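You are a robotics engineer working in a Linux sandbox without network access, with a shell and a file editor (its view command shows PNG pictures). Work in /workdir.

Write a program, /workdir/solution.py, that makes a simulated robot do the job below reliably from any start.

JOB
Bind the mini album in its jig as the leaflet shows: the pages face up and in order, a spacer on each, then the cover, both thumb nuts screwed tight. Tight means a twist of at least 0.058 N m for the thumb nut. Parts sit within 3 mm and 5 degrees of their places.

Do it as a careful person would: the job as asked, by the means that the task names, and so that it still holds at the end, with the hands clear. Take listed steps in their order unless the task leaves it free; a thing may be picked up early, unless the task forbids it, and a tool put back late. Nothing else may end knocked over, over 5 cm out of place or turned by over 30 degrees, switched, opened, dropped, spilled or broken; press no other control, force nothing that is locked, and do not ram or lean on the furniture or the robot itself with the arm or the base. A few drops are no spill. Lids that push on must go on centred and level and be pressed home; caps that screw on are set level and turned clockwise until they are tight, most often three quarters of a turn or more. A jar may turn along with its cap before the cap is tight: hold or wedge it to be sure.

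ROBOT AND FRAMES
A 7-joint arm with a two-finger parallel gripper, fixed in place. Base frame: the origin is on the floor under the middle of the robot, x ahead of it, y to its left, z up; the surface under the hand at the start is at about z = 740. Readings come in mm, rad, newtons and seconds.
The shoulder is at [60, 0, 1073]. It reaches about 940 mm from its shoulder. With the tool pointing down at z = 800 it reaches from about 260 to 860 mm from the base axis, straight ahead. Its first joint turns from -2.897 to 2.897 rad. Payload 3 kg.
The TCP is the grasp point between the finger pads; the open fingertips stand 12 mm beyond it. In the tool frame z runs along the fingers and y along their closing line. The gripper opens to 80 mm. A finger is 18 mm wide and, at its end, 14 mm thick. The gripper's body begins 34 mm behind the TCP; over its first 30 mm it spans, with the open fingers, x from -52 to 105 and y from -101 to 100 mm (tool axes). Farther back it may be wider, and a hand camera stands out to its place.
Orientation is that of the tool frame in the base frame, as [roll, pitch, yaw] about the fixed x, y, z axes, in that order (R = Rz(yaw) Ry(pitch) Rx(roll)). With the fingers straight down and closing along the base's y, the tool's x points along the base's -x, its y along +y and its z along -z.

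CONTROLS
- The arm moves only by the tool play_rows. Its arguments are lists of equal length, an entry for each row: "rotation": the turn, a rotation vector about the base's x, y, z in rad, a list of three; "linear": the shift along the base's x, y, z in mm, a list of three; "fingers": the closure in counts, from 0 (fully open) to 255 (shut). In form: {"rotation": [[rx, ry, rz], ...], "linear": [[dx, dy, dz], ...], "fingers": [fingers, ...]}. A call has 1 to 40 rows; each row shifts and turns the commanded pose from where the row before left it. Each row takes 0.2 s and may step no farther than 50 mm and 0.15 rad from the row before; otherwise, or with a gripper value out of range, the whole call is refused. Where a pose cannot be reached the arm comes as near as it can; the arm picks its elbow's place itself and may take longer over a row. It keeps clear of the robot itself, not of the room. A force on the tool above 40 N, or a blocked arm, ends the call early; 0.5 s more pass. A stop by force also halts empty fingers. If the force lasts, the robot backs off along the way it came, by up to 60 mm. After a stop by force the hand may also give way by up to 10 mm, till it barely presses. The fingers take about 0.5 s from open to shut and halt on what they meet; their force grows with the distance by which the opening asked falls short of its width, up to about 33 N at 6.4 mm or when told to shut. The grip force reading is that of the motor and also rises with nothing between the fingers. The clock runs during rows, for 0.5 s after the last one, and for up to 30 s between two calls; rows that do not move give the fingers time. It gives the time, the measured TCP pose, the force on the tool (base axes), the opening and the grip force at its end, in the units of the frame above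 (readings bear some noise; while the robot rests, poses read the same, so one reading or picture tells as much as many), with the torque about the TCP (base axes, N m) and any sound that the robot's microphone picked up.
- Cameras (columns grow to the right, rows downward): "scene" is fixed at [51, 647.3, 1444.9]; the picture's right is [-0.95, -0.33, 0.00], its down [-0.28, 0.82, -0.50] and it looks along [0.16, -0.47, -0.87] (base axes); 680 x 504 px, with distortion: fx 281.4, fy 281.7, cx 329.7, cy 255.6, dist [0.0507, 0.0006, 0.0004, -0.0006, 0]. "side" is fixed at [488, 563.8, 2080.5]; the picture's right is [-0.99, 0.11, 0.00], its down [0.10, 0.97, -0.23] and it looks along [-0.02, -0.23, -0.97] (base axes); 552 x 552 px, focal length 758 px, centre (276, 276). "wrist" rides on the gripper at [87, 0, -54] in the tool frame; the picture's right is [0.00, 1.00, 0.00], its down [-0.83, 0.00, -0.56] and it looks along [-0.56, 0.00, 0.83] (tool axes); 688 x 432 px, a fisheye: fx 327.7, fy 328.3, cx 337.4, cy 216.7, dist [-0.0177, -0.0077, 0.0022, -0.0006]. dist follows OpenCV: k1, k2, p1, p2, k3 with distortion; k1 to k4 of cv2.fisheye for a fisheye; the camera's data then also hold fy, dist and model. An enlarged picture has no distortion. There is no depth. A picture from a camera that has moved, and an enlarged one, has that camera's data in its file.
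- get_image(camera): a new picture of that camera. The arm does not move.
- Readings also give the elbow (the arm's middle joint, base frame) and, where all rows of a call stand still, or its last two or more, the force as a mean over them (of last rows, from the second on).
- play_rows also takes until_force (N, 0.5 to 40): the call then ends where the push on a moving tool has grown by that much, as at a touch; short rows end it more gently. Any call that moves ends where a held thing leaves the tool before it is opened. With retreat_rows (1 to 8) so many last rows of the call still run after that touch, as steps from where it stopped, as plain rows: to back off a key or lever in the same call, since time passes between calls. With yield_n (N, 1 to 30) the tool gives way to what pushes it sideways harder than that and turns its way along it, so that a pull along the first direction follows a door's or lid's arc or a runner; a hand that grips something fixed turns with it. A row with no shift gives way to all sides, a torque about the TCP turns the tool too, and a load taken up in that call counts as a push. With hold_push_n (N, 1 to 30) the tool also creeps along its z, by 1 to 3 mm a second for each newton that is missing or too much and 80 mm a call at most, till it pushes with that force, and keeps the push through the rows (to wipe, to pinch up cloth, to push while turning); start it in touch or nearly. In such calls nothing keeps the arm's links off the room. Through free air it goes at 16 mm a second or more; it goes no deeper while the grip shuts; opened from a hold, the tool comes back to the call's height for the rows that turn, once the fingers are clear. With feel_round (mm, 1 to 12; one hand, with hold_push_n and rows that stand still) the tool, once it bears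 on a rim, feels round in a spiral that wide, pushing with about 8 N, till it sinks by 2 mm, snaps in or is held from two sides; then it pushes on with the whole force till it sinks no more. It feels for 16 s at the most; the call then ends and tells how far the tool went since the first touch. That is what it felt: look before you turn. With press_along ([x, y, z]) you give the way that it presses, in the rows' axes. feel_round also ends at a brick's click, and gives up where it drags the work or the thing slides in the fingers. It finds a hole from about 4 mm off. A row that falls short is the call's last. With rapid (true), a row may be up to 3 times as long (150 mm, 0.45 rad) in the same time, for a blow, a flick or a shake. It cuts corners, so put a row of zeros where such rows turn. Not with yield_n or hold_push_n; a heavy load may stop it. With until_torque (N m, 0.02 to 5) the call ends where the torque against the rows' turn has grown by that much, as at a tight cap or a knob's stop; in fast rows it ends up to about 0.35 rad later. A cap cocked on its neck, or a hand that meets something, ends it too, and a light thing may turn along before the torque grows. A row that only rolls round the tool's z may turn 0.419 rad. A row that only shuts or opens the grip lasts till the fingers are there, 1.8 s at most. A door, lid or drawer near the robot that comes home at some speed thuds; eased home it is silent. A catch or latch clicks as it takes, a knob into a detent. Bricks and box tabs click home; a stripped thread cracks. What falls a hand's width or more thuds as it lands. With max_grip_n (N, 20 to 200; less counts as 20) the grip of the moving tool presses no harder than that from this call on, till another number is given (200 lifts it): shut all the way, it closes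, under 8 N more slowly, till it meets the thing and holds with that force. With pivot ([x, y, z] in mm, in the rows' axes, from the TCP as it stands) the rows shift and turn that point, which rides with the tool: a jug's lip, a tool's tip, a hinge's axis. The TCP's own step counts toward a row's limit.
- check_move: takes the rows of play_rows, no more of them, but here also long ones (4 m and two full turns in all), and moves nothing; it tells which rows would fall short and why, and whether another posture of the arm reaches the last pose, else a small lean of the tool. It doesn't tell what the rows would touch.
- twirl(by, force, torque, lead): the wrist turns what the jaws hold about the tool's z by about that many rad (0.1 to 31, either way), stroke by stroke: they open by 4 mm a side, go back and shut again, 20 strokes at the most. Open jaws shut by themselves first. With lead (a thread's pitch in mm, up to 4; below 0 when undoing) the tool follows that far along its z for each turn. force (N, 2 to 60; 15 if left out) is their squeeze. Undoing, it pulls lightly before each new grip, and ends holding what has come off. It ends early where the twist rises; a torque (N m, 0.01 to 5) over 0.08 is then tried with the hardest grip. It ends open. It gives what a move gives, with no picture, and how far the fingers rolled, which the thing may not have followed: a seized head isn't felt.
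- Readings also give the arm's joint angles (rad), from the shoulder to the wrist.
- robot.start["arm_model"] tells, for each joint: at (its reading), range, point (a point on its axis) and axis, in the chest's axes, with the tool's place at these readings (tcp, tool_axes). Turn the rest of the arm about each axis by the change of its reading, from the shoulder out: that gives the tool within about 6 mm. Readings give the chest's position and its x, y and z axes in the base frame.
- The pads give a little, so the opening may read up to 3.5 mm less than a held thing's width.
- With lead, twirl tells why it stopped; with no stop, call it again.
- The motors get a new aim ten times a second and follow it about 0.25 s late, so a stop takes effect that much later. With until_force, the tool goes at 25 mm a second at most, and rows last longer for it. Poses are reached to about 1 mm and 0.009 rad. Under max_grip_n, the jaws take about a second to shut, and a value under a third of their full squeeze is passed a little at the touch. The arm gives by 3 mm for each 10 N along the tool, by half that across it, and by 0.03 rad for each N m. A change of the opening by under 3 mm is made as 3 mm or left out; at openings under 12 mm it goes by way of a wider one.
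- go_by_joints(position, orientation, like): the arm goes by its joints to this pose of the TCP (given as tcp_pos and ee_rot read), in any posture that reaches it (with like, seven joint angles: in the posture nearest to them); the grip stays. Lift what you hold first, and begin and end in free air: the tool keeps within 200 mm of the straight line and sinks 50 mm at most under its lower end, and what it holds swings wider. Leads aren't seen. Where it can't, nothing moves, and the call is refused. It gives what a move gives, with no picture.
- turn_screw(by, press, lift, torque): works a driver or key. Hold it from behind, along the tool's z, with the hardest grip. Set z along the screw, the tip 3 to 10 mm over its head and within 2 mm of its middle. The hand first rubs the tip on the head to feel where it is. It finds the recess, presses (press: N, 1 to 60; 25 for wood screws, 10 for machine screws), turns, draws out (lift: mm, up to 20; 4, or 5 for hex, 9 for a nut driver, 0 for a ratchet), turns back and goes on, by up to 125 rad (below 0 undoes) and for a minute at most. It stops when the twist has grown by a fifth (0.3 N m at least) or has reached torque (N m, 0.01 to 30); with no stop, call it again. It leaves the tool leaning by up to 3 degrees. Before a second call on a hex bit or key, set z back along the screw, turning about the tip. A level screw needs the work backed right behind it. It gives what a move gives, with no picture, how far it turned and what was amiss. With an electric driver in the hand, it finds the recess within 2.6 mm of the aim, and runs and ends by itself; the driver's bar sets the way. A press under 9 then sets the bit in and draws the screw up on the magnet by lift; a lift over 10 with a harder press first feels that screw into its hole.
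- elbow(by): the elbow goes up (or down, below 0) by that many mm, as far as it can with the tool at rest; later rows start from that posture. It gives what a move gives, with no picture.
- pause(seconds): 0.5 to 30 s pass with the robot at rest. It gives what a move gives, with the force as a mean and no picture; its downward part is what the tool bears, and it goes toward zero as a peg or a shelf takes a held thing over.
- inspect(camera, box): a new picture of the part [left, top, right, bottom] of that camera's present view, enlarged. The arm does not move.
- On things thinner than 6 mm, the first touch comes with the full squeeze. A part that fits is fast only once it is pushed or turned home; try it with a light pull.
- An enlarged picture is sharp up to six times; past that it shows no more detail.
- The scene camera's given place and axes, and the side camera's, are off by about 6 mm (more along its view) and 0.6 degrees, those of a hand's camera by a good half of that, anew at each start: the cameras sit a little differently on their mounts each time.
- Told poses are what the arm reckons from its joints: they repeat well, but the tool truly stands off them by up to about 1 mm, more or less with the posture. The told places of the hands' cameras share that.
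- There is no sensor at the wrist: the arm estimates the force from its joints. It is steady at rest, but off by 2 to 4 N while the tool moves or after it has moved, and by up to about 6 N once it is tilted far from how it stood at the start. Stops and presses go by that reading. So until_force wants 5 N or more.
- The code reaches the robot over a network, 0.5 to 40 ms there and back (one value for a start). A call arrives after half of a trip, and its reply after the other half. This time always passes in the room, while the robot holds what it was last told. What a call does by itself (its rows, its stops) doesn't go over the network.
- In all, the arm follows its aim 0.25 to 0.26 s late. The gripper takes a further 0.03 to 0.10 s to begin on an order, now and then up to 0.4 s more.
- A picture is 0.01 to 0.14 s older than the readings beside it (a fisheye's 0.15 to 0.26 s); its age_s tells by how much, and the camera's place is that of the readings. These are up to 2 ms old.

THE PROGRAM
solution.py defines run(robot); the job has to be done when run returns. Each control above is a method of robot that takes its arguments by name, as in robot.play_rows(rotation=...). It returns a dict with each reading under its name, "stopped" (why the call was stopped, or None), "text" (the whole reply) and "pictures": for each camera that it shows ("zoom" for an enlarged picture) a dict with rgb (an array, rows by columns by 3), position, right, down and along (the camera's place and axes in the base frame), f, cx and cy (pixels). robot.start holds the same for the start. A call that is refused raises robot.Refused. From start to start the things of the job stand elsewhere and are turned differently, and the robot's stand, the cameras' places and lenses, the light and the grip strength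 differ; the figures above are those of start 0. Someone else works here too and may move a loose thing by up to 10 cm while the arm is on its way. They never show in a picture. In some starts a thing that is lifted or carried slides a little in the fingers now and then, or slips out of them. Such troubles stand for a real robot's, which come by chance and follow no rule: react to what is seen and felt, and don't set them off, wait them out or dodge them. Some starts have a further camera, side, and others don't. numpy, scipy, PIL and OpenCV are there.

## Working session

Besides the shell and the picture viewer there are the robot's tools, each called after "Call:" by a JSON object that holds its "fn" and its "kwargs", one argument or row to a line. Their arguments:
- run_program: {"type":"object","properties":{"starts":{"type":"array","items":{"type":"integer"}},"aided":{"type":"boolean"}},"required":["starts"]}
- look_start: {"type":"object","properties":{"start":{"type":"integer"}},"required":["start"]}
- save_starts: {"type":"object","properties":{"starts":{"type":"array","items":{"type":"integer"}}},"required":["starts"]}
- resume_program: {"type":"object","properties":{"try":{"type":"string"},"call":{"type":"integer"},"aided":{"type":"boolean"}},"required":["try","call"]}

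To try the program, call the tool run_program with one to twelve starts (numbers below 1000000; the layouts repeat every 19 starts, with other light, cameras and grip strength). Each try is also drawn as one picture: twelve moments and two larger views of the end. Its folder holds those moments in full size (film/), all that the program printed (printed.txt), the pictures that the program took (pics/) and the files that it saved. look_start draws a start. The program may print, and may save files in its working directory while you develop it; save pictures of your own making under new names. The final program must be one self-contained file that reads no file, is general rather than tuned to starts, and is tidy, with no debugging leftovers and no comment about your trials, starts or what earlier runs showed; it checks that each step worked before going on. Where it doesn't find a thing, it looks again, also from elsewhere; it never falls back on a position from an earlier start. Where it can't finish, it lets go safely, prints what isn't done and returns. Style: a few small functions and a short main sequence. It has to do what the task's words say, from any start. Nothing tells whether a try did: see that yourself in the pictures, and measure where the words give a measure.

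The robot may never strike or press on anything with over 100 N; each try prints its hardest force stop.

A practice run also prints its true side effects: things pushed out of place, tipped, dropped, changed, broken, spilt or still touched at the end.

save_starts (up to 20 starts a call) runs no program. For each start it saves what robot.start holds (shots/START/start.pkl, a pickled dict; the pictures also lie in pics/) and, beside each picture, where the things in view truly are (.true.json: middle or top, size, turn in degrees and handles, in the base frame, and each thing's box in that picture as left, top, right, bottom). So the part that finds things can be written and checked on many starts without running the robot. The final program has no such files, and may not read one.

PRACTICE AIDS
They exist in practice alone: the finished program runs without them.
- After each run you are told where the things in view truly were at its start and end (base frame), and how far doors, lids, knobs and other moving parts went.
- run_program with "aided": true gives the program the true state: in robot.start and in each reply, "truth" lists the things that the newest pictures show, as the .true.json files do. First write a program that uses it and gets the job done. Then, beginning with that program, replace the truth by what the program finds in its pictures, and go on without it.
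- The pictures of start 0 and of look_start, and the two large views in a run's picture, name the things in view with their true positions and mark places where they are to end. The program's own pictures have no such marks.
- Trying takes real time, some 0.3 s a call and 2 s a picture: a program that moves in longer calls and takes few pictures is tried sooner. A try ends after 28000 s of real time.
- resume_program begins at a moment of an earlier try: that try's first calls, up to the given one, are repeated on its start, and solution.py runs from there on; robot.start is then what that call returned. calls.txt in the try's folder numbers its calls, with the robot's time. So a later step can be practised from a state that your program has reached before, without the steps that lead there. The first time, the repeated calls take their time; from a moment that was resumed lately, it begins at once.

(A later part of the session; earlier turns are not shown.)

Call:
{"fn": "run_program", "kwargs": {
  "starts": [76,77,79,80,82,83,84,85,86,87,89,93]
}}

```text
start 76: the program ran to its end; ended at 815 s after 547 calls; force stops 0; side effects: none; picture: runs/024_start76/film.png
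truly, at the start (base frame, mm): heart page middle [331.0, 414.0, 755.0], turned -29.0 degrees; spacer strip middle [408.0, 176.0, 754.0], turned -37.0 degrees; star page middle [570.0, 105.0, 755.0], turned -64.0 degrees; spacer strip middle [428.0, 204.0, 754.0], turned -37.0 degrees; leaf page middle [285.0, 337.0, 755.0], turned -32.0 degrees; spacer strip middle [449.0, 231.0, 754.0], turned -37.0 degrees; butterfly page middle [726.0, 193.0, 755.0], turned -58.0 degrees; spacer strip middle [469.0, 258.0, 754.0], turned -37.0 degrees; flower page middle [377.0, 491.0, 755.0], turned -33.0 degrees; spacer strip middle [489.0, 285.0, 754.0], turned -37.0 degrees; album cover middle [648.0, 149.0, 753.0], turned -60.0 degrees; thumb nut middle [436.0, 554.0, 746.0], turned 18.0 degrees; thumb nut middle [597.0, 430.0, 746.0], turned 108.0 degrees; page rest middle [331.0, 414.0, 746.0], turned -31.0 degrees
truly, at the end (base frame, mm): heart page middle [559.0, 328.0, 762.0], turned -45.0 degrees; spacer strip middle [573.0, 343.0, 769.0], turned -45.0 degrees; star page middle [559.0, 328.0, 768.0], turned -45.0 degrees; spacer strip middle [573.0, 343.0, 774.0], turned -45.0 degrees; leaf page middle [559.0, 328.0, 773.0], turned -45.0 degrees; spacer strip middle [574.0, 343.0, 780.0], turned -45.0 degrees; butterfly page middle [559.0, 329.0, 779.0], turned -45.0 degrees; spacer strip middle [574.0, 343.0, 763.0], turned -45.0 degrees; flower page middle [559.0, 328.0, 785.0], turned -45.0 degrees; spacer strip middle [573.0, 343.0, 786.0], turned -45.0 degrees; album cover middle [573.0, 346.0, 801.0], turned -45.0 degrees; thumb nut middle [436.0, 554.0, 746.0], turned 18.0 degrees; thumb nut middle [597.0, 430.0, 746.0], turned 108.0 degrees; album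 back middle [559.0, 328.0, 778.0], turned -45.0 degrees; spacer rest middle [449.0, 231.0, 746.0], turned -37.0 degrees; page rest middle [648.0, 149.0, 746.0], turned -61.0 degrees
Not done: the album cover is not down on the posts

start 77: the program ran to its end; ended at 855 s after 328 calls; force stops 0; side effects: none; picture: runs/024_start77/film.png
truly, at the start (base frame, mm): heart page middle [358.0, 368.0, 755.0], turned -47.0 degrees; spacer strip middle [434.0, 168.0, 754.0], turned -43.0 degrees; star page middle [607.0, 46.0, 755.0], turned -50.0 degrees; spacer strip middle [457.0, 193.0, 754.0], turned -43.0 degrees; leaf page middle [290.0, 309.0, 755.0], turned -50.0 degrees; spacer strip middle [480.0, 218.0, 754.0], turned -43.0 degrees; butterfly page middle [739.0, 168.0, 755.0], turned -44.0 degrees; spacer strip middle [504.0, 243.0, 754.0], turned -43.0 degrees; flower page middle [425.0, 428.0, 755.0], turned -51.0 degrees; spacer strip middle [527.0, 268.0, 754.0], turned -43.0 degrees; album cover middle [673.0, 107.0, 753.0], turned -46.0 degrees; thumb nut middle [482.0, 518.0, 746.0], turned -86.0 degrees; thumb nut middle [589.0, 406.0, 746.0], turned -87.0 degrees; page rest middle [673.0, 107.0, 746.0], turned -47.0 degrees
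truly, at the end (base frame, mm): heart page middle [595.0, 293.0, 762.0], turned -45.0 degrees; spacer strip middle [610.0, 308.0, 763.0], turned -45.0 degrees; star page middle [595.0, 293.0, 768.0], turned -45.0 degrees; spacer strip middle [610.0, 308.0, 769.0], turned -45.0 degrees; leaf page middle [595.0, 293.0, 774.0], turned -45.0 degrees; spacer strip middle [610.0, 308.0, 775.0], turned -45.0 degrees; butterfly page middle [595.0, 293.0, 780.0], turned -45.0 degrees; spacer strip middle [610.0, 308.0, 781.0], turned -45.0 degrees; flower page middle [595.0, 293.0, 786.0], turned -45.0 degrees; spacer strip middle [610.0, 308.0, 787.0], turned -45.0 degrees; album cover middle [595.0, 293.0, 790.0], turned -45.0 degrees; thumb nut middle [641.0, 276.0, 797.0], turned 149.0 degrees; thumb nut middle [578.0, 340.0, 798.0], turned -11.0 degrees; album back middle [595.0, 293.0, 778.0], turned -45.0 degrees; spacer rest middle [480.0, 218.0, 746.0], turned -43.0 degrees; page rest middle [673.0, 107.0, 746.0], turned -47.0 degrees

start 79: the program ran to its end; ended at 869 s after 348 calls; force stops 1, the hardest at 40 N; side effects: none; picture: runs/024_start79/film.png
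truly, at the start (base frame, mm): heart page middle [-13.0, 483.0, 755.0], turned 13.0 degrees; spacer strip middle [180.0, 317.0, 754.0], turned -17.0 degrees; star page middle [410.0, 399.0, 755.0], turned -12.0 degrees; spacer strip middle [190.0, 350.0, 754.0], turned -17.0 degrees; leaf page middle [3.0, 395.0, 755.0], turned 10.0 degrees; spacer strip middle [200.0, 382.0, 754.0], turned -17.0 degrees; butterfly page middle [439.0, 577.0, 755.0], turned -6.0 degrees; spacer strip middle [209.0, 415.0, 754.0], turned -17.0 degrees; flower page middle [-30.0, 572.0, 755.0], turned 9.0 degrees; spacer strip middle [219.0, 448.0, 754.0], turned -17.0 degrees; album cover middle [425.0, 488.0, 753.0], turned -8.0 degrees; thumb nut middle [105.0, 447.0, 746.0], turned 7.0 degrees; thumb nut middle [230.0, 587.0, 746.0], turned -69.0 degrees; page rest middle [425.0, 488.0, 746.0], turned -9.0 degrees; spacer rest middle [200.0, 382.0, 746.0], turned -17.0 degrees
truly, at the end (base frame, mm): heart page middle [213.0, 528.0, 762.0], turned 0.0 degrees; spacer strip middle [213.0, 549.0, 763.0], turned 0.0 degrees; star page middle [213.0, 528.0, 768.0], turned 0.0 degrees; spacer strip middle [213.0, 549.0, 769.0], turned 0.0 degrees; leaf page middle [213.0, 528.0, 774.0], turned 0.0 degrees; spacer strip middle [213.0, 549.0, 775.0], turned 0.0 degrees; butterfly page middle [213.0, 528.0, 780.0], turned 0.0 degrees; spacer strip middle [213.0, 549.0, 781.0], turned 0.0 degrees; flower page middle [213.0, 528.0, 786.0], turned 0.0 degrees; spacer strip middle [213.0, 549.0, 786.0], turned 0.0 degrees; album cover middle [213.0, 528.0, 790.0], turned 0.0 degrees; thumb nut middle [258.0, 549.0, 797.0], turned -142.0 degrees; thumb nut middle [168.0, 549.0, 797.0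], turned 168.0 degrees; album back middle [213.0, 528.0, 778.0], turned 0.0 degrees; spacer rest middle [200.0, 382.0, 746.0], turned -17.0 degrees; page rest middle [425.0, 488.0, 746.0], turned -9.0 degrees

start 80: the program ran to its end; ended at 847 s after 328 calls; force stops 0; side effects: none; picture: runs/024_start80/film.png
truly, at the start (base frame, mm): heart page middle [333.0, 427.0, 755.0], turned -39.0 degrees; spacer strip middle [375.0, 146.0, 754.0], turned -26.0 degrees; star page middle [584.0, 44.0, 755.0], turned -57.0 degrees; spacer strip middle [390.0, 177.0, 754.0], turned -26.0 degrees; leaf page middle [275.0, 359.0, 755.0], turned -42.0 degrees; spacer strip middle [405.0, 207.0, 754.0], turned -26.0 degrees; butterfly page middle [729.0, 151.0, 755.0], turned -51.0 degrees; spacer strip middle [420.0, 238.0, 754.0], turned -26.0 degrees; flower page middle [392.0, 495.0, 755.0], turned -43.0 degrees; spacer strip middle [435.0, 268.0, 754.0], turned -26.0 degrees; album cover middle [656.0, 98.0, 753.0], turned -53.0 degrees; thumb nut middle [656.0, 275.0, 746.0], turned -68.0 degrees; thumb nut middle [500.0, 120.0, 746.0], turned 55.0 degrees; spacer rest middle [405.0, 207.0, 746.0], turned -26.0 degrees; page rest middle [656.0, 98.0, 746.0], turned -54.0 degrees
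truly, at the end (base frame, mm): heart page middle [524.0, 293.0, 762.0], turned -45.0 degrees; spacer strip middle [539.0, 308.0, 763.0], turned -45.0 degrees; star page middle [524.0, 293.0, 768.0], turned -45.0 degrees; spacer strip middle [539.0, 308.0, 775.0], turned -45.0 degrees; leaf page middle [524.0, 293.0, 774.0], turned -45.0 degrees; spacer strip middle [539.0, 308.0, 769.0], turned -45.0 degrees; butterfly page middle [524.0, 293.0, 780.0], turned -45.0 degrees; spacer strip middle [539.0, 308.0, 781.0], turned -45.0 degrees; flower page middle [524.0, 293.0, 786.0], turned -45.0 degrees; spacer strip middle [539.0, 308.0, 787.0], turned -45.0 degrees; album cover middle [524.0, 293.0, 790.0], turned -45.0 degrees; thumb nut middle [507.0, 340.0, 797.0], turned -177.0 degrees; thumb nut middle [571.0, 276.0, 797.0], turned -48.0 degrees; album back middle [524.0, 293.0, 778.0], turned -45.0 degrees; spacer rest middle [405.0, 207.0, 746.0], turned -26.0 degrees; page rest middle [656.0, 98.0, 746.0], turned -54.0 degrees

start 82: the program ran to its end; ended at 931 s after 388 calls; force stops 0; side effects: none; picture: runs/024_start82/film.png
truly, at the start (base frame, mm): heart page middle [397.0, -218.0, 755.0], turned -128.0 degrees; spacer strip middle [136.0, -322.0, 754.0], turned -145.0 degrees; star page middle [16.0, -493.0, 755.0], turned -143.0 degrees; spacer strip middle [155.0, -350.0, 754.0], turned -145.0 degrees; leaf page middle [329.0, -160.0, 755.0], turned -131.0 degrees; spacer strip middle [175.0, -378.0, 754.0], turned -145.0 degrees; butterfly page middle [131.0, -632.0, 755.0], turned -137.0 degrees; spacer strip middle [194.0, -406.0, 754.0], turned -145.0 degrees; flower page middle [466.0, -276.0, 755.0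], turned -132.0 degrees; spacer strip middle [214.0, -433.0, 754.0], turned -145.0 degrees; album cover middle [73.0, -562.0, 753.0], turned -139.0 degrees; thumb nut middle [296.0, -292.0, 746.0], turned -112.0 degrees; thumb nut middle [218.0, -669.0, 746.0], turned -121.0 degrees; page rest middle [397.0, -218.0, 746.0], turned -130.0 degrees; album back middle [293.0, -453.0, 778.0], turned -135.0 degrees; leaflet middle [504.0, -575.0, 873.0], turned -152.0 degrees
truly, at the end (base frame, mm): heart page middle [293.0, -453.0, 762.0], turned -135.0 degrees; spacer strip middle [308.0, -468.0, 763.0], turned -135.0 degrees; star page middle [293.0, -453.0, 768.0], turned -135.0 degrees; spacer strip middle [308.0, -468.0, 769.0], turned -135.0 degrees; leaf page middle [293.0, -453.0, 774.0], turned -135.0 degrees; spacer strip middle [308.0, -468.0, 781.0], turned -135.0 degrees; butterfly page middle [293.0, -453.0, 780.0], turned -135.0 degrees; spacer strip middle [308.0, -468.0, 775.0], turned -135.0 degrees; flower page middle [293.0, -453.0, 786.0], turned -135.0 degrees; spacer strip middle [308.0, -468.0, 787.0], turned -135.0 degrees; album cover middle [293.0, -453.0, 790.0], turned -135.0 degrees; thumb nut middle [340.0, -436.0, 797.0], turned 141.0 degrees; thumb nut middle [276.0, -500.0, 797.0], turned 15.0 degrees; album back middle [293.0, -453.0, 778.0], turned -135.0 degrees; spacer rest middle [174.0, -377.0, 746.0], turned -145.0 degrees; page rest middle [73.0, -562.0, 746.0], turned -140.0 degrees

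start 83: the program ran to its end; ended at 899 s after 351 calls; force stops 0; side effects: none; picture: runs/024_start83/film.png
truly, at the start (base frame, mm): heart page middle [223.0, 452.0, 755.0], turned -40.0 degrees; spacer strip middle [306.0, 208.0, 754.0], turned -28.0 degrees; star page middle [464.0, 85.0, 755.0], turned -48.0 degrees; spacer strip middle [322.0, 238.0, 754.0], turned -28.0 degrees; leaf page middle [164.0, 385.0, 755.0], turned -43.0 degrees; spacer strip middle [338.0, 268.0, 754.0], turned -28.0 degrees; butterfly page middle [592.0, 211.0, 755.0], turned -42.0 degrees; spacer strip middle [354.0, 298.0, 754.0], turned -28.0 degrees; flower page middle [283.0, 519.0, 755.0], turned -44.0 degrees; spacer strip middle [370.0, 328.0, 754.0], turned -28.0 degrees; album cover middle [528.0, 148.0, 753.0], turned -44.0 degrees; thumb nut middle [500.0, 436.0, 746.0], turned 55.0 degrees; thumb nut middle [642.0, 118.0, 746.0], turned 124.0 degrees; page rest middle [223.0, 452.0, 746.0], turned -42.0 degrees; spacer rest middle [338.0, 268.0, 746.0], turned -28.0 degrees; album back middle [453.0, 364.0, 778.0], turned -45.0 degrees
truly, at the end (base frame, mm): heart page middle [453.0, 364.0, 762.0], turned -45.0 degrees; spacer strip middle [468.0, 379.0, 769.0], turned -45.0 degrees; star page middle [453.0, 364.0, 768.0], turned -45.0 degrees; spacer strip middle [468.0, 378.0, 775.0], turned -45.0 degrees; leaf page middle [453.0, 364.0, 774.0], turned -45.0 degrees; spacer strip middle [468.0, 379.0, 781.0], turned -45.0 degrees; butterfly page middle [453.0, 364.0, 780.0], turned -45.0 degrees; spacer strip middle [468.0, 379.0, 763.0], turned -45.0 degrees; flower page middle [453.0, 364.0, 785.0], turned -45.0 degrees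; spacer strip middle [468.0, 379.0, 786.0], turned -45.0 degrees; album cover middle [453.0, 364.0, 790.0], turned -45.0 degrees; thumb nut middle [437.0, 411.0, 797.0], turned -109.0 degrees; thumb nut middle [500.0, 347.0, 797.0], turned 54.0 degrees; album back middle [453.0, 364.0, 778.0], turned -45.0 degrees; spacer rest middle [338.0, 267.0, 746.0], turned -28.0 degrees; page rest middle [528.0, 148.0, 746.0], turned -45.0 degrees

start 84: the program ran to its end; ended at 971 s after 422 calls; force stops 0; side effects: none; picture: runs/024_start84/film.png
truly, at the start (base frame, mm): heart page middle [441.0, 444.0, 755.0], turned -35.0 degrees; spacer strip middle [502.0, 153.0, 754.0], turned -23.0 degrees; star page middle [636.0, 36.0, 755.0], turned -56.0 degrees; spacer strip middle [515.0, 185.0, 754.0], turned -23.0 degrees; leaf page middle [388.0, 372.0, 755.0], turned -38.0 degrees; spacer strip middle [528.0, 216.0, 754.0], turned -23.0 degrees; butterfly page middle [779.0, 146.0, 755.0], turned -50.0 degrees; spacer strip middle [542.0, 247.0, 754.0], turned -23.0 degrees; flower page middle [495.0, 516.0, 755.0], turned -39.0 degrees; spacer strip middle [555.0, 279.0, 754.0], turned -23.0 degrees; album cover middle [708.0, 91.0, 753.0], turned -52.0 degrees; thumb nut middle [739.0, 359.0, 746.0], turned -83.0 degrees; thumb nut middle [824.0, 221.0, 746.0], turned -60.0 degrees; spacer rest middle [528.0, 216.0, 746.0], turned -23.0 degrees; page rest middle [708.0, 91.0, 746.0], turned -53.0 degrees
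truly, at the end (base frame, mm): heart page middle [630.0, 329.0, 762.0], turned -45.0 degrees; spacer strip middle [645.0, 343.0, 775.0], turned -45.0 degrees; star page middle [630.0, 329.0, 768.0], turned -45.0 degrees; spacer strip middle [645.0, 344.0, 781.0], turned -45.0 degrees; leaf page middle [630.0, 329.0, 774.0], turned -45.0 degrees; spacer strip middle [645.0, 344.0, 763.0], turned -44.0 degrees; butterfly page middle [630.0, 329.0, 780.0], turned -45.0 degrees; spacer strip middle [645.0, 344.0, 769.0], turned -45.0 degrees; flower page middle [630.0, 329.0, 785.0], turned -45.0 degrees; spacer strip middle [645.0, 344.0, 786.0], turned -45.0 degrees; album cover middle [630.0, 328.0, 790.0], turned -44.0 degrees; thumb nut middle [613.0, 375.0, 797.0], turned 175.0 degrees; thumb nut middle [677.0, 312.0, 797.0], turned -156.0 degrees; album back middle [630.0, 329.0, 778.0], turned -45.0 degrees; spacer rest middle [528.0, 216.0, 746.0], turned -23.0 degrees; page rest middle [708.0, 91.0, 746.0], turned -53.0 degrees

start 85: the program ran to its end; ended at 926 s after 356 calls; force stops 0; side effects: none; picture: runs/024_start85/film.png
truly, at the start (base frame, mm): heart page middle [355.0, -269.0, 755.0], turned -121.0 degrees; spacer strip middle [127.0, -330.0, 754.0], turned -146.0 degrees; star page middle [-30.0, -481.0, 755.0], turned -141.0 degrees; spacer strip middle [146.0, -358.0, 754.0], turned -146.0 degrees; leaf page middle [279.0, -220.0, 755.0], turned -124.0 degrees; spacer strip middle [166.0, -386.0, 754.0], turned -146.0 degrees; butterfly page middle [92.0, -614.0, 755.0], turned -135.0 degrees; spacer strip middle [185.0, -414.0, 754.0], turned -146.0 degrees; flower page middle [430.0, -317.0, 755.0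], turned -125.0 degrees; spacer strip middle [204.0, -443.0, 754.0], turned -146.0 degrees; album cover middle [31.0, -548.0, 753.0], turned -137.0 degrees; thumb nut middle [277.0, -560.0, 746.0], turned -158.0 degrees; thumb nut middle [229.0, -668.0, 746.0], turned 22.0 degrees; page rest middle [31.0, -548.0, 746.0], turned -138.0 degrees; spacer rest middle [166.0, -386.0, 746.0], turned -146.0 degrees; album back middle [258.0, -489.0, 778.0], turned -135.0 degrees
truly, at the end (base frame, mm): heart page middle [258.0, -488.0, 762.0], turned -135.0 degrees; spacer strip middle [273.0, -503.0, 769.0], turned -135.0 degrees; star page middle [257.0, -488.0, 768.0], turned -135.0 degrees; spacer strip middle [272.0, -503.0, 775.0], turned -135.0 degrees; leaf page middle [258.0, -488.0, 774.0], turned -135.0 degrees; spacer strip middle [273.0, -503.0, 781.0], turned -135.0 degrees; butterfly page middle [258.0, -488.0, 780.0], turned -135.0 degrees; spacer strip middle [273.0, -503.0, 763.0], turned -135.0 degrees; flower page middle [258.0, -489.0, 786.0], turned -135.0 degrees; spacer strip middle [273.0, -503.0, 787.0], turned -135.0 degrees; album cover middle [258.0, -488.0, 790.0], turned -135.0 degrees; thumb nut middle [304.0, -471.0, 797.0], turned 90.0 degrees; thumb nut middle [241.0, -535.0, 797.0], turned -117.0 degrees; album back middle [258.0, -489.0, 778.0], turned -135.0 degrees; spacer rest middle [165.0, -386.0, 746.0], turned -145.0 degrees; page rest middle [31.0, -548.0, 746.0], turned -138.0 degrees

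start 86: the program ran to its end; ended at 886 s after 349 calls; force stops 0; side effects: none; picture: runs/024_start86/film.png
truly, at the start (base frame, mm): heart page middle [444.0, 59.0, 755.0], turned -93.0 degrees; spacer strip middle [298.0, -128.0, 754.0], turned -93.0 degrees; star page middle [368.0, -379.0, 755.0], turned -91.0 degrees; spacer strip middle [332.0, -130.0, 754.0], turned -93.0 degrees; leaf page middle [354.0, 67.0, 755.0], turned -96.0 degrees; spacer strip middle [366.0, -132.0, 754.0], turned -93.0 degrees; butterfly page middle [548.0, -371.0, 755.0], turned -85.0 degrees; spacer strip middle [400.0, -134.0, 754.0], turned -93.0 degrees; flower page middle [533.0, 51.0, 755.0], turned -97.0 degrees; spacer strip middle [434.0, -136.0, 754.0], turned -93.0 degrees; album cover middle [458.0, -375.0, 753.0], turned -87.0 degrees; thumb nut middle [680.0, 110.0, 746.0], turned -61.0 degrees; thumb nut middle [620.0, -68.0, 746.0], turned 85.0 degrees; page rest middle [444.0, 59.0, 746.0], turned -95.0 degrees; spacer rest middle [366.0, -132.0, 746.0], turned -93.0 degrees; album back middle [528.0, -163.0, 778.0], turned -90.0 degrees
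truly, at the end (base frame, mm): heart page middle [528.0, -164.0, 762.0], turned -90.0 degrees; spacer strip middle [549.0, -163.0, 763.0], turned -90.0 degrees; star page middle [528.0, -164.0, 768.0], turned -90.0 degrees; spacer strip middle [548.0, -164.0, 781.0], turned -90.0 degrees; leaf page middle [528.0, -164.0, 774.0], turned -90.0 degrees; spacer strip middle [548.0, -164.0, 786.0], turned -90.0 degrees; butterfly page middle [528.0, -164.0, 780.0], turned -90.0 degrees; spacer strip middle [549.0, -164.0, 769.0], turned -90.0 degrees; flower page middle [527.0, -164.0, 785.0], turned -90.0 degrees; spacer strip middle [549.0, -164.0, 775.0], turned -90.0 degrees; album cover middle [527.0, -164.0, 790.0], turned -90.0 degrees; thumb nut middle [549.0, -208.0, 797.0], turned -178.0 degrees; thumb nut middle [549.0, -118.0, 797.0], turned -69.0 degrees; album back middle [528.0, -163.0, 778.0], turned -90.0 degrees; spacer rest middle [366.0, -132.0, 746.0], turned -93.0 degrees; page rest middle [458.0, -375.0, 746.0], turned -88.0 degrees

start 87: the program ran to its end; ended at 863 s after 360 calls; force stops 0; side effects: none; picture: runs/024_start87/film.png
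truly, at the start (base frame, mm): heart page middle [408.0, 21.0, 755.0], turned -81.0 degrees; spacer strip middle [313.0, -175.0, 754.0], turned -82.0 degrees; star page middle [320.0, -450.0, 755.0], turned -87.0 degrees; spacer strip middle [347.0, -170.0, 754.0], turned -82.0 degrees; leaf page middle [319.0, 10.0, 755.0], turned -84.0 degrees; spacer strip middle [380.0, -166.0, 754.0], turned -82.0 degrees; butterfly page middle [499.0, -430.0, 755.0], turned -81.0 degrees; spacer strip middle [414.0, -161.0, 754.0], turned -82.0 degrees; flower page middle [497.0, 31.0, 755.0], turned -85.0 degrees; spacer strip middle [448.0, -157.0, 754.0], turned -82.0 degrees; album cover middle [410.0, -440.0, 753.0], turned -83.0 degrees; thumb nut middle [617.0, -266.0, 746.0], turned 136.0 degrees; thumb nut middle [461.0, -276.0, 746.0], turned -70.0 degrees; page rest middle [408.0, 21.0, 746.0], turned -83.0 degrees; spacer rest middle [380.0, -166.0, 746.0], turned -82.0 degrees; album back middle [528.0, -213.0, 778.0], turned -90.0 degrees
truly, at the end (base frame, mm): heart page middle [528.0, -213.0, 762.0], turned -90.0 degrees; spacer strip middle [549.0, -213.0, 763.0], turned -90.0 degrees; star page middle [528.0, -213.0, 768.0], turned -89.0 degrees; spacer strip middle [549.0, -213.0, 775.0], turned -90.0 degrees; leaf page middle [528.0, -213.0, 774.0], turned -90.0 degrees; spacer strip middle [549.0, -213.0, 781.0], turned -90.0 degrees; butterfly page middle [528.0, -213.0, 780.0], turned -90.0 degrees; spacer strip middle [549.0, -213.0, 769.0], turned -90.0 degrees; flower page middle [528.0, -213.0, 786.0], turned -90.0 degrees; spacer strip middle [549.0, -213.0, 787.0], turned -90.0 degrees; album cover middle [528.0, -213.0, 790.0], turned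 -90.0 degrees; thumb nut middle [549.0, -258.0, 797.0], turned 2.0 degrees; thumb nut middle [549.0, -168.0, 797.0], turned -177.0 degrees; album back middle [528.0, -213.0, 778.0], turned -90.0 degrees; spacer rest middle [380.0, -166.0, 746.0], turned -82.0 degrees; page rest middle [410.0, -440.0, 746.0], turned -84.0 degrees

start 89: the program ran to its end; ended at 862 s after 340 calls; force stops 0; side effects: none; picture: runs/024_start89/film.png
truly, at the start (base frame, mm): heart page middle [271.0, 460.0, 755.0], turned -51.0 degrees; spacer strip middle [302.0, 237.0, 754.0], turned -46.0 degrees; star page middle [462.0, 80.0, 755.0], turned -50.0 degrees; spacer strip middle [326.0, 261.0, 754.0], turned -46.0 degrees; leaf page middle [199.0, 406.0, 755.0], turned -54.0 degrees; spacer strip middle [351.0, 284.0, 754.0], turned -46.0 degrees; butterfly page middle [594.0, 202.0, 755.0], turned -44.0 degrees; spacer strip middle [375.0, 308.0, 754.0], turned -46.0 degrees; flower page middle [344.0, 514.0, 755.0], turned -55.0 degrees; spacer strip middle [400.0, 332.0, 754.0], turned -46.0 degrees; album cover middle [528.0, 141.0, 753.0], turned -46.0 degrees; thumb nut middle [547.0, 438.0, 746.0], turned 33.0 degrees; thumb nut middle [509.0, 421.0, 746.0], turned -65.0 degrees; album back middle [453.0, 364.0, 778.0], turned -45.0 degrees; spacer rest middle [350.0, 284.0, 746.0], turned -46.0 degrees; page rest middle [528.0, 141.0, 746.0], turned -47.0 degrees
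truly, at the end (base frame, mm): heart page middle [453.0, 364.0, 762.0], turned -45.0 degrees; star page middle [453.0, 364.0, 768.0], turned -45.0 degrees; spacer strip middle [468.0, 379.0, 769.0], turned -45.0 degrees; leaf page middle [454.0, 364.0, 774.0], turned -45.0 degrees; spacer strip middle [468.0, 379.0, 775.0], turned -45.0 degrees; butterfly page middle [454.0, 364.0, 780.0], turned -45.0 degrees; spacer strip middle [468.0, 379.0, 781.0], turned -45.0 degrees; flower page middle [454.0, 364.0, 786.0], turned -45.0 degrees; spacer strip middle [468.0, 378.0, 787.0], turned -45.0 degrees; album cover middle [453.0, 363.0, 790.0], turned -45.0 degrees; thumb nut middle [500.0, 347.0, 797.0], turned -114.0 degrees; thumb nut middle [436.0, 410.0, 797.0], turned -177.0 degrees; album back middle [453.0, 364.0, 778.0], turned -45.0 degrees; spacer rest middle [350.0, 284.0, 746.0], turned -46.0 degrees; page rest middle [528.0, 141.0, 746.0], turned -47.0 degrees; leaflet middle [666.0, 512.0, 873.0], turned -47.0 degrees

start 93: the program ran to its end; ended at 846 s after 330 calls; force stops 0; side effects: none; picture: runs/024_start93/film.png
truly, at the start (base frame, mm): heart page middle [378.0, 542.0, 755.0], turned -52.0 degrees; spacer strip middle [408.0, 242.0, 754.0], turned -42.0 degrees; star page middle [595.0, 122.0, 755.0], turned -47.0 degrees; spacer strip middle [431.0, 267.0, 754.0], turned -42.0 degrees; leaf page middle [305.0, 489.0, 755.0], turned -55.0 degrees; spacer strip middle [454.0, 293.0, 754.0], turned -42.0 degrees; butterfly page middle [720.0, 252.0, 755.0], turned -41.0 degrees; spacer strip middle [476.0, 318.0, 754.0], turned -42.0 degrees; flower page middle [451.0, 595.0, 755.0], turned -56.0 degrees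; spacer strip middle [499.0, 343.0, 754.0], turned -42.0 degrees; album cover middle [658.0, 187.0, 753.0], turned -43.0 degrees; thumb nut middle [528.0, 519.0, 746.0], turned -30.0 degrees; thumb nut middle [458.0, 446.0, 746.0], turned -109.0 degrees; page rest middle [378.0, 542.0, 746.0], turned -54.0 degrees; spacer rest middle [454.0, 293.0, 746.0], turned -42.0 degrees; album back middle [559.0, 400.0, 778.0], turned -45.0 degrees
truly, at the end (base frame, mm): heart page middle [559.0, 399.0, 762.0], turned -45.0 degrees; spacer strip middle [574.0, 414.0, 763.0], turned -45.0 degrees; star page middle [559.0, 399.0, 768.0], turned -45.0 degrees; spacer strip middle [574.0, 414.0, 781.0], turned -45.0 degrees; leaf page middle [559.0, 399.0, 774.0], turned -45.0 degrees; spacer strip middle [574.0, 414.0, 786.0], turned -45.0 degrees; butterfly page middle [559.0, 399.0, 780.0], turned -45.0 degrees; spacer strip middle [574.0, 414.0, 769.0], turned -45.0 degrees; flower page middle [559.0, 399.0, 785.0], turned -45.0 degrees; spacer strip middle [574.0, 414.0, 775.0], turned -45.0 degrees; album cover middle [559.0, 399.0, 790.0], turned -45.0 degrees; thumb nut middle [542.0, 446.0, 797.0], turned 166.0 degrees; thumb nut middle [606.0, 382.0, 797.0], turned 158.0 degrees; album back middle [559.0, 399.0, 778.0], turned -45.0 degrees; spacer rest middle [454.0, 293.0, 746.0], turned -42.0 degrees; page rest middle [658.0, 187.0, 746.0], turned -44.0 degrees
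```

```bash
cd /workdir && grep -n "album cover" runs/024_start76/notes.txt | head -3; n=$(grep -n "close album cover" runs/024_start76/notes.txt | head -1 | cut -d: -f1); tail -n +$((n-3)) runs/024_start76/notes.txt | cut -c1-200 | head -90
```

```text
185:[92] close album cover 0.91 [648.23 148.6  753.87] ypr [-59.68  -0.47  -0.15] twist -2.09 1.358
231:[122] PLACED album cover [-0.21 -0.21  1.08] ypr [-0.06 -0.38 14.41] [0.98, 0.98, 0.98] 515.7
237:[123] PLACED album cover [-0.85  0.32 -0.75] ypr [-0.12 -0.13 21.13] [0.1, 0.16, 0.15] 539.9
[90]   spine 1.0
[91]   seen 0.84 0.97 True [194.75 -65.03  -9.53] ypr [-14.7    0.03   0.03]
[91] hold -3.64 [194.75 -65.03  -9.53] ypr [-14.7    0.03   0.03] lean 0.0 0.0 1.0 [92.3 80.3 82.1 20.  81.5]
[92] close album cover 0.91 [648.23 148.6  753.87] ypr [-59.68  -0.47  -0.15] twist -2.09 1.358
[92] at grip [-0.2  0.8  0.1] [0.8, -0.7, 0.3]
[93]   level 44 err [[-0.44, 0.43, 1.05], [-0.44, 0.47, 0.46]] q 0.92 off [[-0.44, 0.43], [-0.44, 0.47]] F -0.1 held [-0.6  0.1  8. ] 57.1
[94]   level 37.5 err [[-0.42, -0.57, -0.25], [-0.43, -0.55, -0.06]] q 0.92 off [[-0.42, -0.57], [-0.43, -0.55]] F 1.3 held [-0.5 -0.2  8. ] 57.1
[95]   posts [-0.48 -0.63 -0.35] 0.13
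[95]   level 34 err [[-0.21, 1.01, 1.78], [-0.21, 0.95, 1.98]] q 0.91 off [[-0.21, 1.01], [-0.21, 0.95]] F 4.7 held [-0.7  0.2  7.8] 57.1
[96]   level 37.5 err [[-0.63, -0.2, 0.32], [-0.63, -0.22, 0.53]] q 0.91 off [[-0.63, -0.2], [-0.63, -0.22]] F -0.9 held [-0.4  0.1  7.8] 57.1
[97]   posts [-1.51  0.03 -1.02] 0.13
[97]   level 34 err [[-0.13, 0.49, 1.78], [-0.13, 0.46, 1.97]] q 0.92 off [[-0.13, 0.49], [-0.13, 0.46]] F 3.0 held [-0.9  0.4  8. ] 57.1
[98]   level 37.5 err [[-0.26, 0.15, 0.31], [-0.26, 0.1, 0.5]] q 0.91 off [[-0.26, 0.15], [-0.26, 0.1]] F -0.1 held [-0.8  0.1  8. ] 57.1
[99]   posts [-1.17 -0.51 -0.71] 0.1
[99]   level 34 err [[-0.37, 1.08, 1.64], [-0.37, 1.05, 1.85]] q 0.91 off [[-0.37, 1.08], [-0.37, 1.05]] F 4.1 held [-0.4  0.3  7.8] 57.1
[100]   level 29 err [[-0.19, 1.48, 6.24], [-0.19, 1.34, 6.47]] q 0.9 off [[-0.19, 1.48], [-0.19, 1.34]] F 10.6 held [-0.6  0.1  7.5] 57.1
[101]   posts [-1.1  -0.62 -0.72] 0.08
[101]   level 34 err [[0.1, 0.87, 1.84], [0.09, 0.82, 2.04]] q 0.91 off [[0.1, 0.87], [0.09, 0.82]] F 2.5 held [-0.7  0.1  7.2] 57.1
[102]   level 37.5 err [[-0.23, 0.41, -0.8], [-0.23, 0.3, -0.68]] q 0.91 off [[-0.23, 0.41], [-0.23, 0.3]] F -0.4 held [-0.7  0.3  7.7] 57.1
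[103]   posts [-1.65 -0.13 -0.9 ] 0.15
[103]   level 34 err [[-0.24, 0.02, 1.76], [-0.24, -0.08, 1.96]] q 0.91 off [[-0.24, 0.02], [-0.24, -0.08]] F 4.1 held [-0.6  0.5  7.3] 57.1
[104]   level 37.5 err [[-0.18, -0.66, -0.64], [-0.18, -0.77, -0.44]] q 0.9 off [[-0.18, -0.66], [-0.18, -0.77]] F -0.2 held [-0.8  0.   7.6] 57.1
[105]   posts [-1.37 -0.52 -0.86] 0.08
[105]   level 34 err [[-0.14, 0.83, 1.62], [-0.14, 0.76, 1.81]] q 0.92 off [[-0.14, 0.83], [-0.14, 0.76]] F 3.2 held [-0.4  0.   7.4] 57.1
[106]   level 29 err [[0.26, 1.53, 5.98], [0.26, 1.46, 6.15]] q 0.9 off [[0.26, 1.53], [0.26, 1.46]] F 10.9 held [-0.6  0.1  7.5] 57.1
[107]   posts [-1.19 -0.49 -0.76] 0.08
[107]   level 34 err [[0.11, 1.01, 1.54], [0.11, 0.93, 1.71]] q 0.91 off [[0.11, 1.01], [0.11, 0.93]] F 3.9 held [-0.6  0.2  7.5] 57.1
[108]   level 29 err [[0.32, 1.44, 6.08], [0.32, 1.38, 6.26]] q 0.92 off [[0.32, 1.44], [0.32, 1.38]] F 9.9 held [-0.8 -0.   7.6] 57.1
[109]   posts [-1.07 -0.57 -0.69] 0.08
[109]   level 34 err [[0.12, 0.9, 1.84], [0.12, 0.81, 2.04]] q 0.91 off [[0.12, 0.9], [0.12, 0.81]] F 2.7 held [-0.8 -0.2  7. ] 57.1
[110]   level 37.5 err [[0.12, 0.1, -0.81], [0.12, 0.02, -0.66]] q 0.9 off [[0.12, 0.1], [0.12, 0.02]] F -0.4 held [-0.7  0.3  7.3] 57.1
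[111]   posts [-1.11 -0.42 -0.71] 0.09
[111]   level 34 err [[0.15, 0.95, 1.75], [0.15, 0.78, 1.93]] q 0.92 off [[0.15, 0.95], [0.15, 0.78]] F 3.5 held [-0.5  0.2  7.2] 57.1
[112]   level 37.5 err [[-0.06, -0.17, -0.05], [-0.06, -0.25, -0.13]] q 0.9 off [[-0.06, -0.17], [-0.06, -0.25]] F -1.4 held [-0.5 -0.1  7.7] 57.1
[113]   posts [-1.14  0.06 -0.75] 0.14
[113]   level 34 err [[0.22, 0.54, 1.88], [0.22, 0.44, 2.07]] q 0.92 off [[0.22, 0.54], [0.22, 0.44]] F 3.1 held [-0.6  0.1  7.4] 57.1
[114]   level 37.5 err [[0.19, 0.03, -0.43], [0.19, -0.1, -0.3]] q 0.89 off [[0.19, 0.03], [0.19, -0.1]] F 0.1 held [-0.7 -0.1  7.1] 57.1
[115]   posts [-1.19  0.05 -0.77] 0.14
[115]   level 34 err [[0.22, 0.57, 1.78], [0.22, 0.94, 2.0]] q 0.92 off [[0.22, 0.57], [0.22, 0.94]] F 3.7 held [-0.6  0.1  7.1] 57.1
[116]   level 37.5 err [[-0.15, -0.39, 0.04], [-0.15, -0.0, 0.32]] q 0.92 off [[-0.15, -0.39], [-0.15, -0.0]] F 1.3 held [-0.4  0.3  7. ] 57.1
[117]   posts [-1.36 -0.23 -0.73] 0.15
[117]   level 34 err [[0.03, -0.08, 1.86], [0.03, 0.25, 2.08]] q 0.91 off [[0.03, -0.08], [0.03, 0.25]] F 4.2 held [-0.7  0.3  7.3] 57.1
[118]   level 37.5 err [[-0.02, -0.18, 0.93], [-0.02, 0.18, 0.33]] q 0.92 off [[-0.02, -0.18], [-0.02, 0.18]] F -0.3 held [-0.5  0.1  7.4] 57.1
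[119]   posts [-1.21 -0.21 -0.6 ] 0.15
[119]   level 34 err [[0.27, 0.06, 1.8], [0.27, 0.43, 1.98]] q 0.91 off [[0.27, 0.06], [0.27, 0.43]] F 2.5 held [-0.5  0.1  7.3] 57.1
[120]   level 37.5 err [[0.28, -0.01, -0.23], [0.28, 0.36, -0.27]] q 0.91 off [[0.28, -0.01], [0.28, 0.36]] F -0.2 held [-0.6  0.   7.2] 57.1
[121]   posts [-1.19 -0.05 -0.73] 0.15
[121]   level 34 err [[0.22, 0.38, 1.75], [0.22, 0.75, 1.97]] q 0.91 off [[0.22, 0.38], [0.22, 0.75]] F 4.1 held [-0.6 -0.   7.3] 57.1
[122]   posts [-0.04 -1.14 -0.66] 0.14
[122] PLACED album cover [-0.21 -0.21  1.08] ypr [-0.06 -0.38 14.41] [0.98, 0.98, 0.98] 515.7
[122]   spine 1.0
[122] STOP stopped in row 26: the force on the tool changed by as much as was asked; the commanded po [585.2, 359.3, 809.8] [2.5, 0.7, 2.3] 0.0 528.5
[122] touch [ 1.2  1.3 -6.3] [2.5, 0.7, 2.3]
[122] slid 1 0 [1.2, 0.1, 4.7]
[123]   posts [-0. -0. -0.] 0.0
[123] PLACED album cover [-0.85  0.32 -0.75] ypr [-0.12 -0.13 21.13] [0.1, 0.16, 0.15] 539.9
[123]   spine 0.0
[124]   seen 0.55 1.0 True [ 0.06 17.09 39.63] ypr [-0.71 -0.39 25.91]
[124]   seen 0.39 0.23 True [-19.09  54.35  36.55] ypr [168.36  29.29 -20.67]
[124] hold -6.78 [ 0.06 17.09 39.63] ypr [-0.71 -0.39 25.91] lean 0.0 0.0 1.0 [ -5.9  32.4  43.4  46.4 115.4]
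[125] close album cover 0.96 [570.11 344.19 801.71] ypr [-45.75  -0.07  23.92] twist -2.18 1.045
[125] STOP stopped in row 23: the force on the tool changed by as much as was asked; the commanded po [566.6, 340.4, 815.7] [0.1, 0.1, 4.2] 68.4 556.1
[125] at grip [-1.  -1.4  6.2] [0.1, 0.1, 4.2]
[125] GRASP FAILED 68.4
[126]   seen 0.53 0.99 True [-0.67 19.12 37.24] ypr [-0.36  0.61 20.86]
[126] hold -6.4 [-0.67 19.12 37.24] ypr [-0.36  0.61 20.86] lean 0.0 0.0 -1.0 [ -6.5  33.   44.   47.  116. ]
[127] close album cover 0.96 [569.5  345.2  801.65] ypr [-45.47   0.37  23.72] twist 0.99 -1.41
[127] STOP stopped in row 21: the force on the tool changed by as much as was asked; the commanded po [565.9, 341.3, 815.6] [0.4, -0.3, 3.9] 68.4 576.8
[127] at grip [-1.2 -1.5  6.2] [0.4, -0.3, 3.9]
[127] GRASP FAILED 68.4
[128]   seen 0.53 0.98 True [ 1.23 19.76 35.51] ypr [-1.47 -1.27 22.05]
[128] hold -6.15 [ 1.23 19.76 35.51] ypr [-1.47 -1.27 22.05] lean 0.0 -14.0 1.0 [ -6.6  30.   41.   44.  113. ]
[128] STOP stopped in row 18: the force on the tool changed by as much as was asked; the commanded po [556.3, 328.4, 810.9] [-0.4, -0.4, 1.8] 0.0 597.7
[128] touch [ 0.5  0.2 11.4] [-0.4, -0.4, 1.8]
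[128] slid -1.0 25 [1.2, 0.6, -0.6]
[129]   seen 0.55 1.0 True [-1.3   3.25 34.95] ypr [-0.01 -1.02 12.09]
[129] hold -7.73 [-1.3   3.25 34.95] ypr [-0.01 -1.02 12.09] lean 0.0 0.0 1.0 [  1.4  37.   48.2  51.  120. ]
[130] close album cover 0.97 [559.02 334.6  797.44] ypr [-44.68  -0.49  15.51] twist -2.17 1.367
[130] at grip [-0.2  0.1 -0. ] [1.1, -0.3, 1.6]
[131]   level 44 err [[-0.88, -0.03, 0.57], [-0.88, -0.27, 0.34]] q 0.91 off [[-0.88, -0.03], [-0.88, -0.27]] F -0.5 held [0.1 0.1 7.7] 57.1
[132]   level 37.5 err [[-0.32, 0.02, -0.46], [-0.32, -0.21, -0.7]] q 0.9 off [[-0.32, 0.02], [-0.32, -0.21]] F 1.6 held [0.2 0.2 7.9] 57.1
[133]   posts [-1.21 -0.64 -0.77] 0.08
[133]   level 34 err [[-0.23, 0.66, 1.57], [-0.23, 0.41, 1.76]] q 0.91 off [[-0.23, 0.66], [-0.23, 0.41]] F 5.2 held [0.2 0.3 7.7] 57.1
[134]   level 29 err [[-0.12, 1.54, 6.28], [-0.12, 1.25, 6.51]] q 0.89 off [[-0.12, 1.54], [-0.12, 1.25]] F 10.3 held [0.2 0.3 7.1] 57.1
[135]   posts [-0.13 -0.91 -0.29] 0.16
[135]   level 34 err [[-0.17, 1.3, 1.68], [-0.17, 1.05, 1.86]] q 0.91 off [[-0.17, 1.3], [-0.17, 1.05]] F 4.2 held [0.1 0.2 7.4] 57.1
[136]   level 29 err [[-0.22, 2.21, 6.23], [-0.22, 1.95, 6.46]] q 0.89 off [[-0.22, 2.21], [-0.22, 1.95]] F 10.6 held [0.3 0.5 7. ] 57.1
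[137]   posts [-1.32  0.22 -0.86] 0.12
[137]   level 34 err [[0.26, 1.03, 1.61], [0.26, 0.94, 1.77]] q 0.92 off [[0.26, 1.03], [0.26, 0.94]] F 3.5 held [ 0.2 -0.1  7.2] 57.1
[138]   level 29 err [[0.23, 2.0, 6.24], [0.23, 1.75, 6.45]] q 0.89 off [[0.23, 2.0], [0.23, 1.75]] F 11.2 held [0.2 0.1 7.1] 57.1
```

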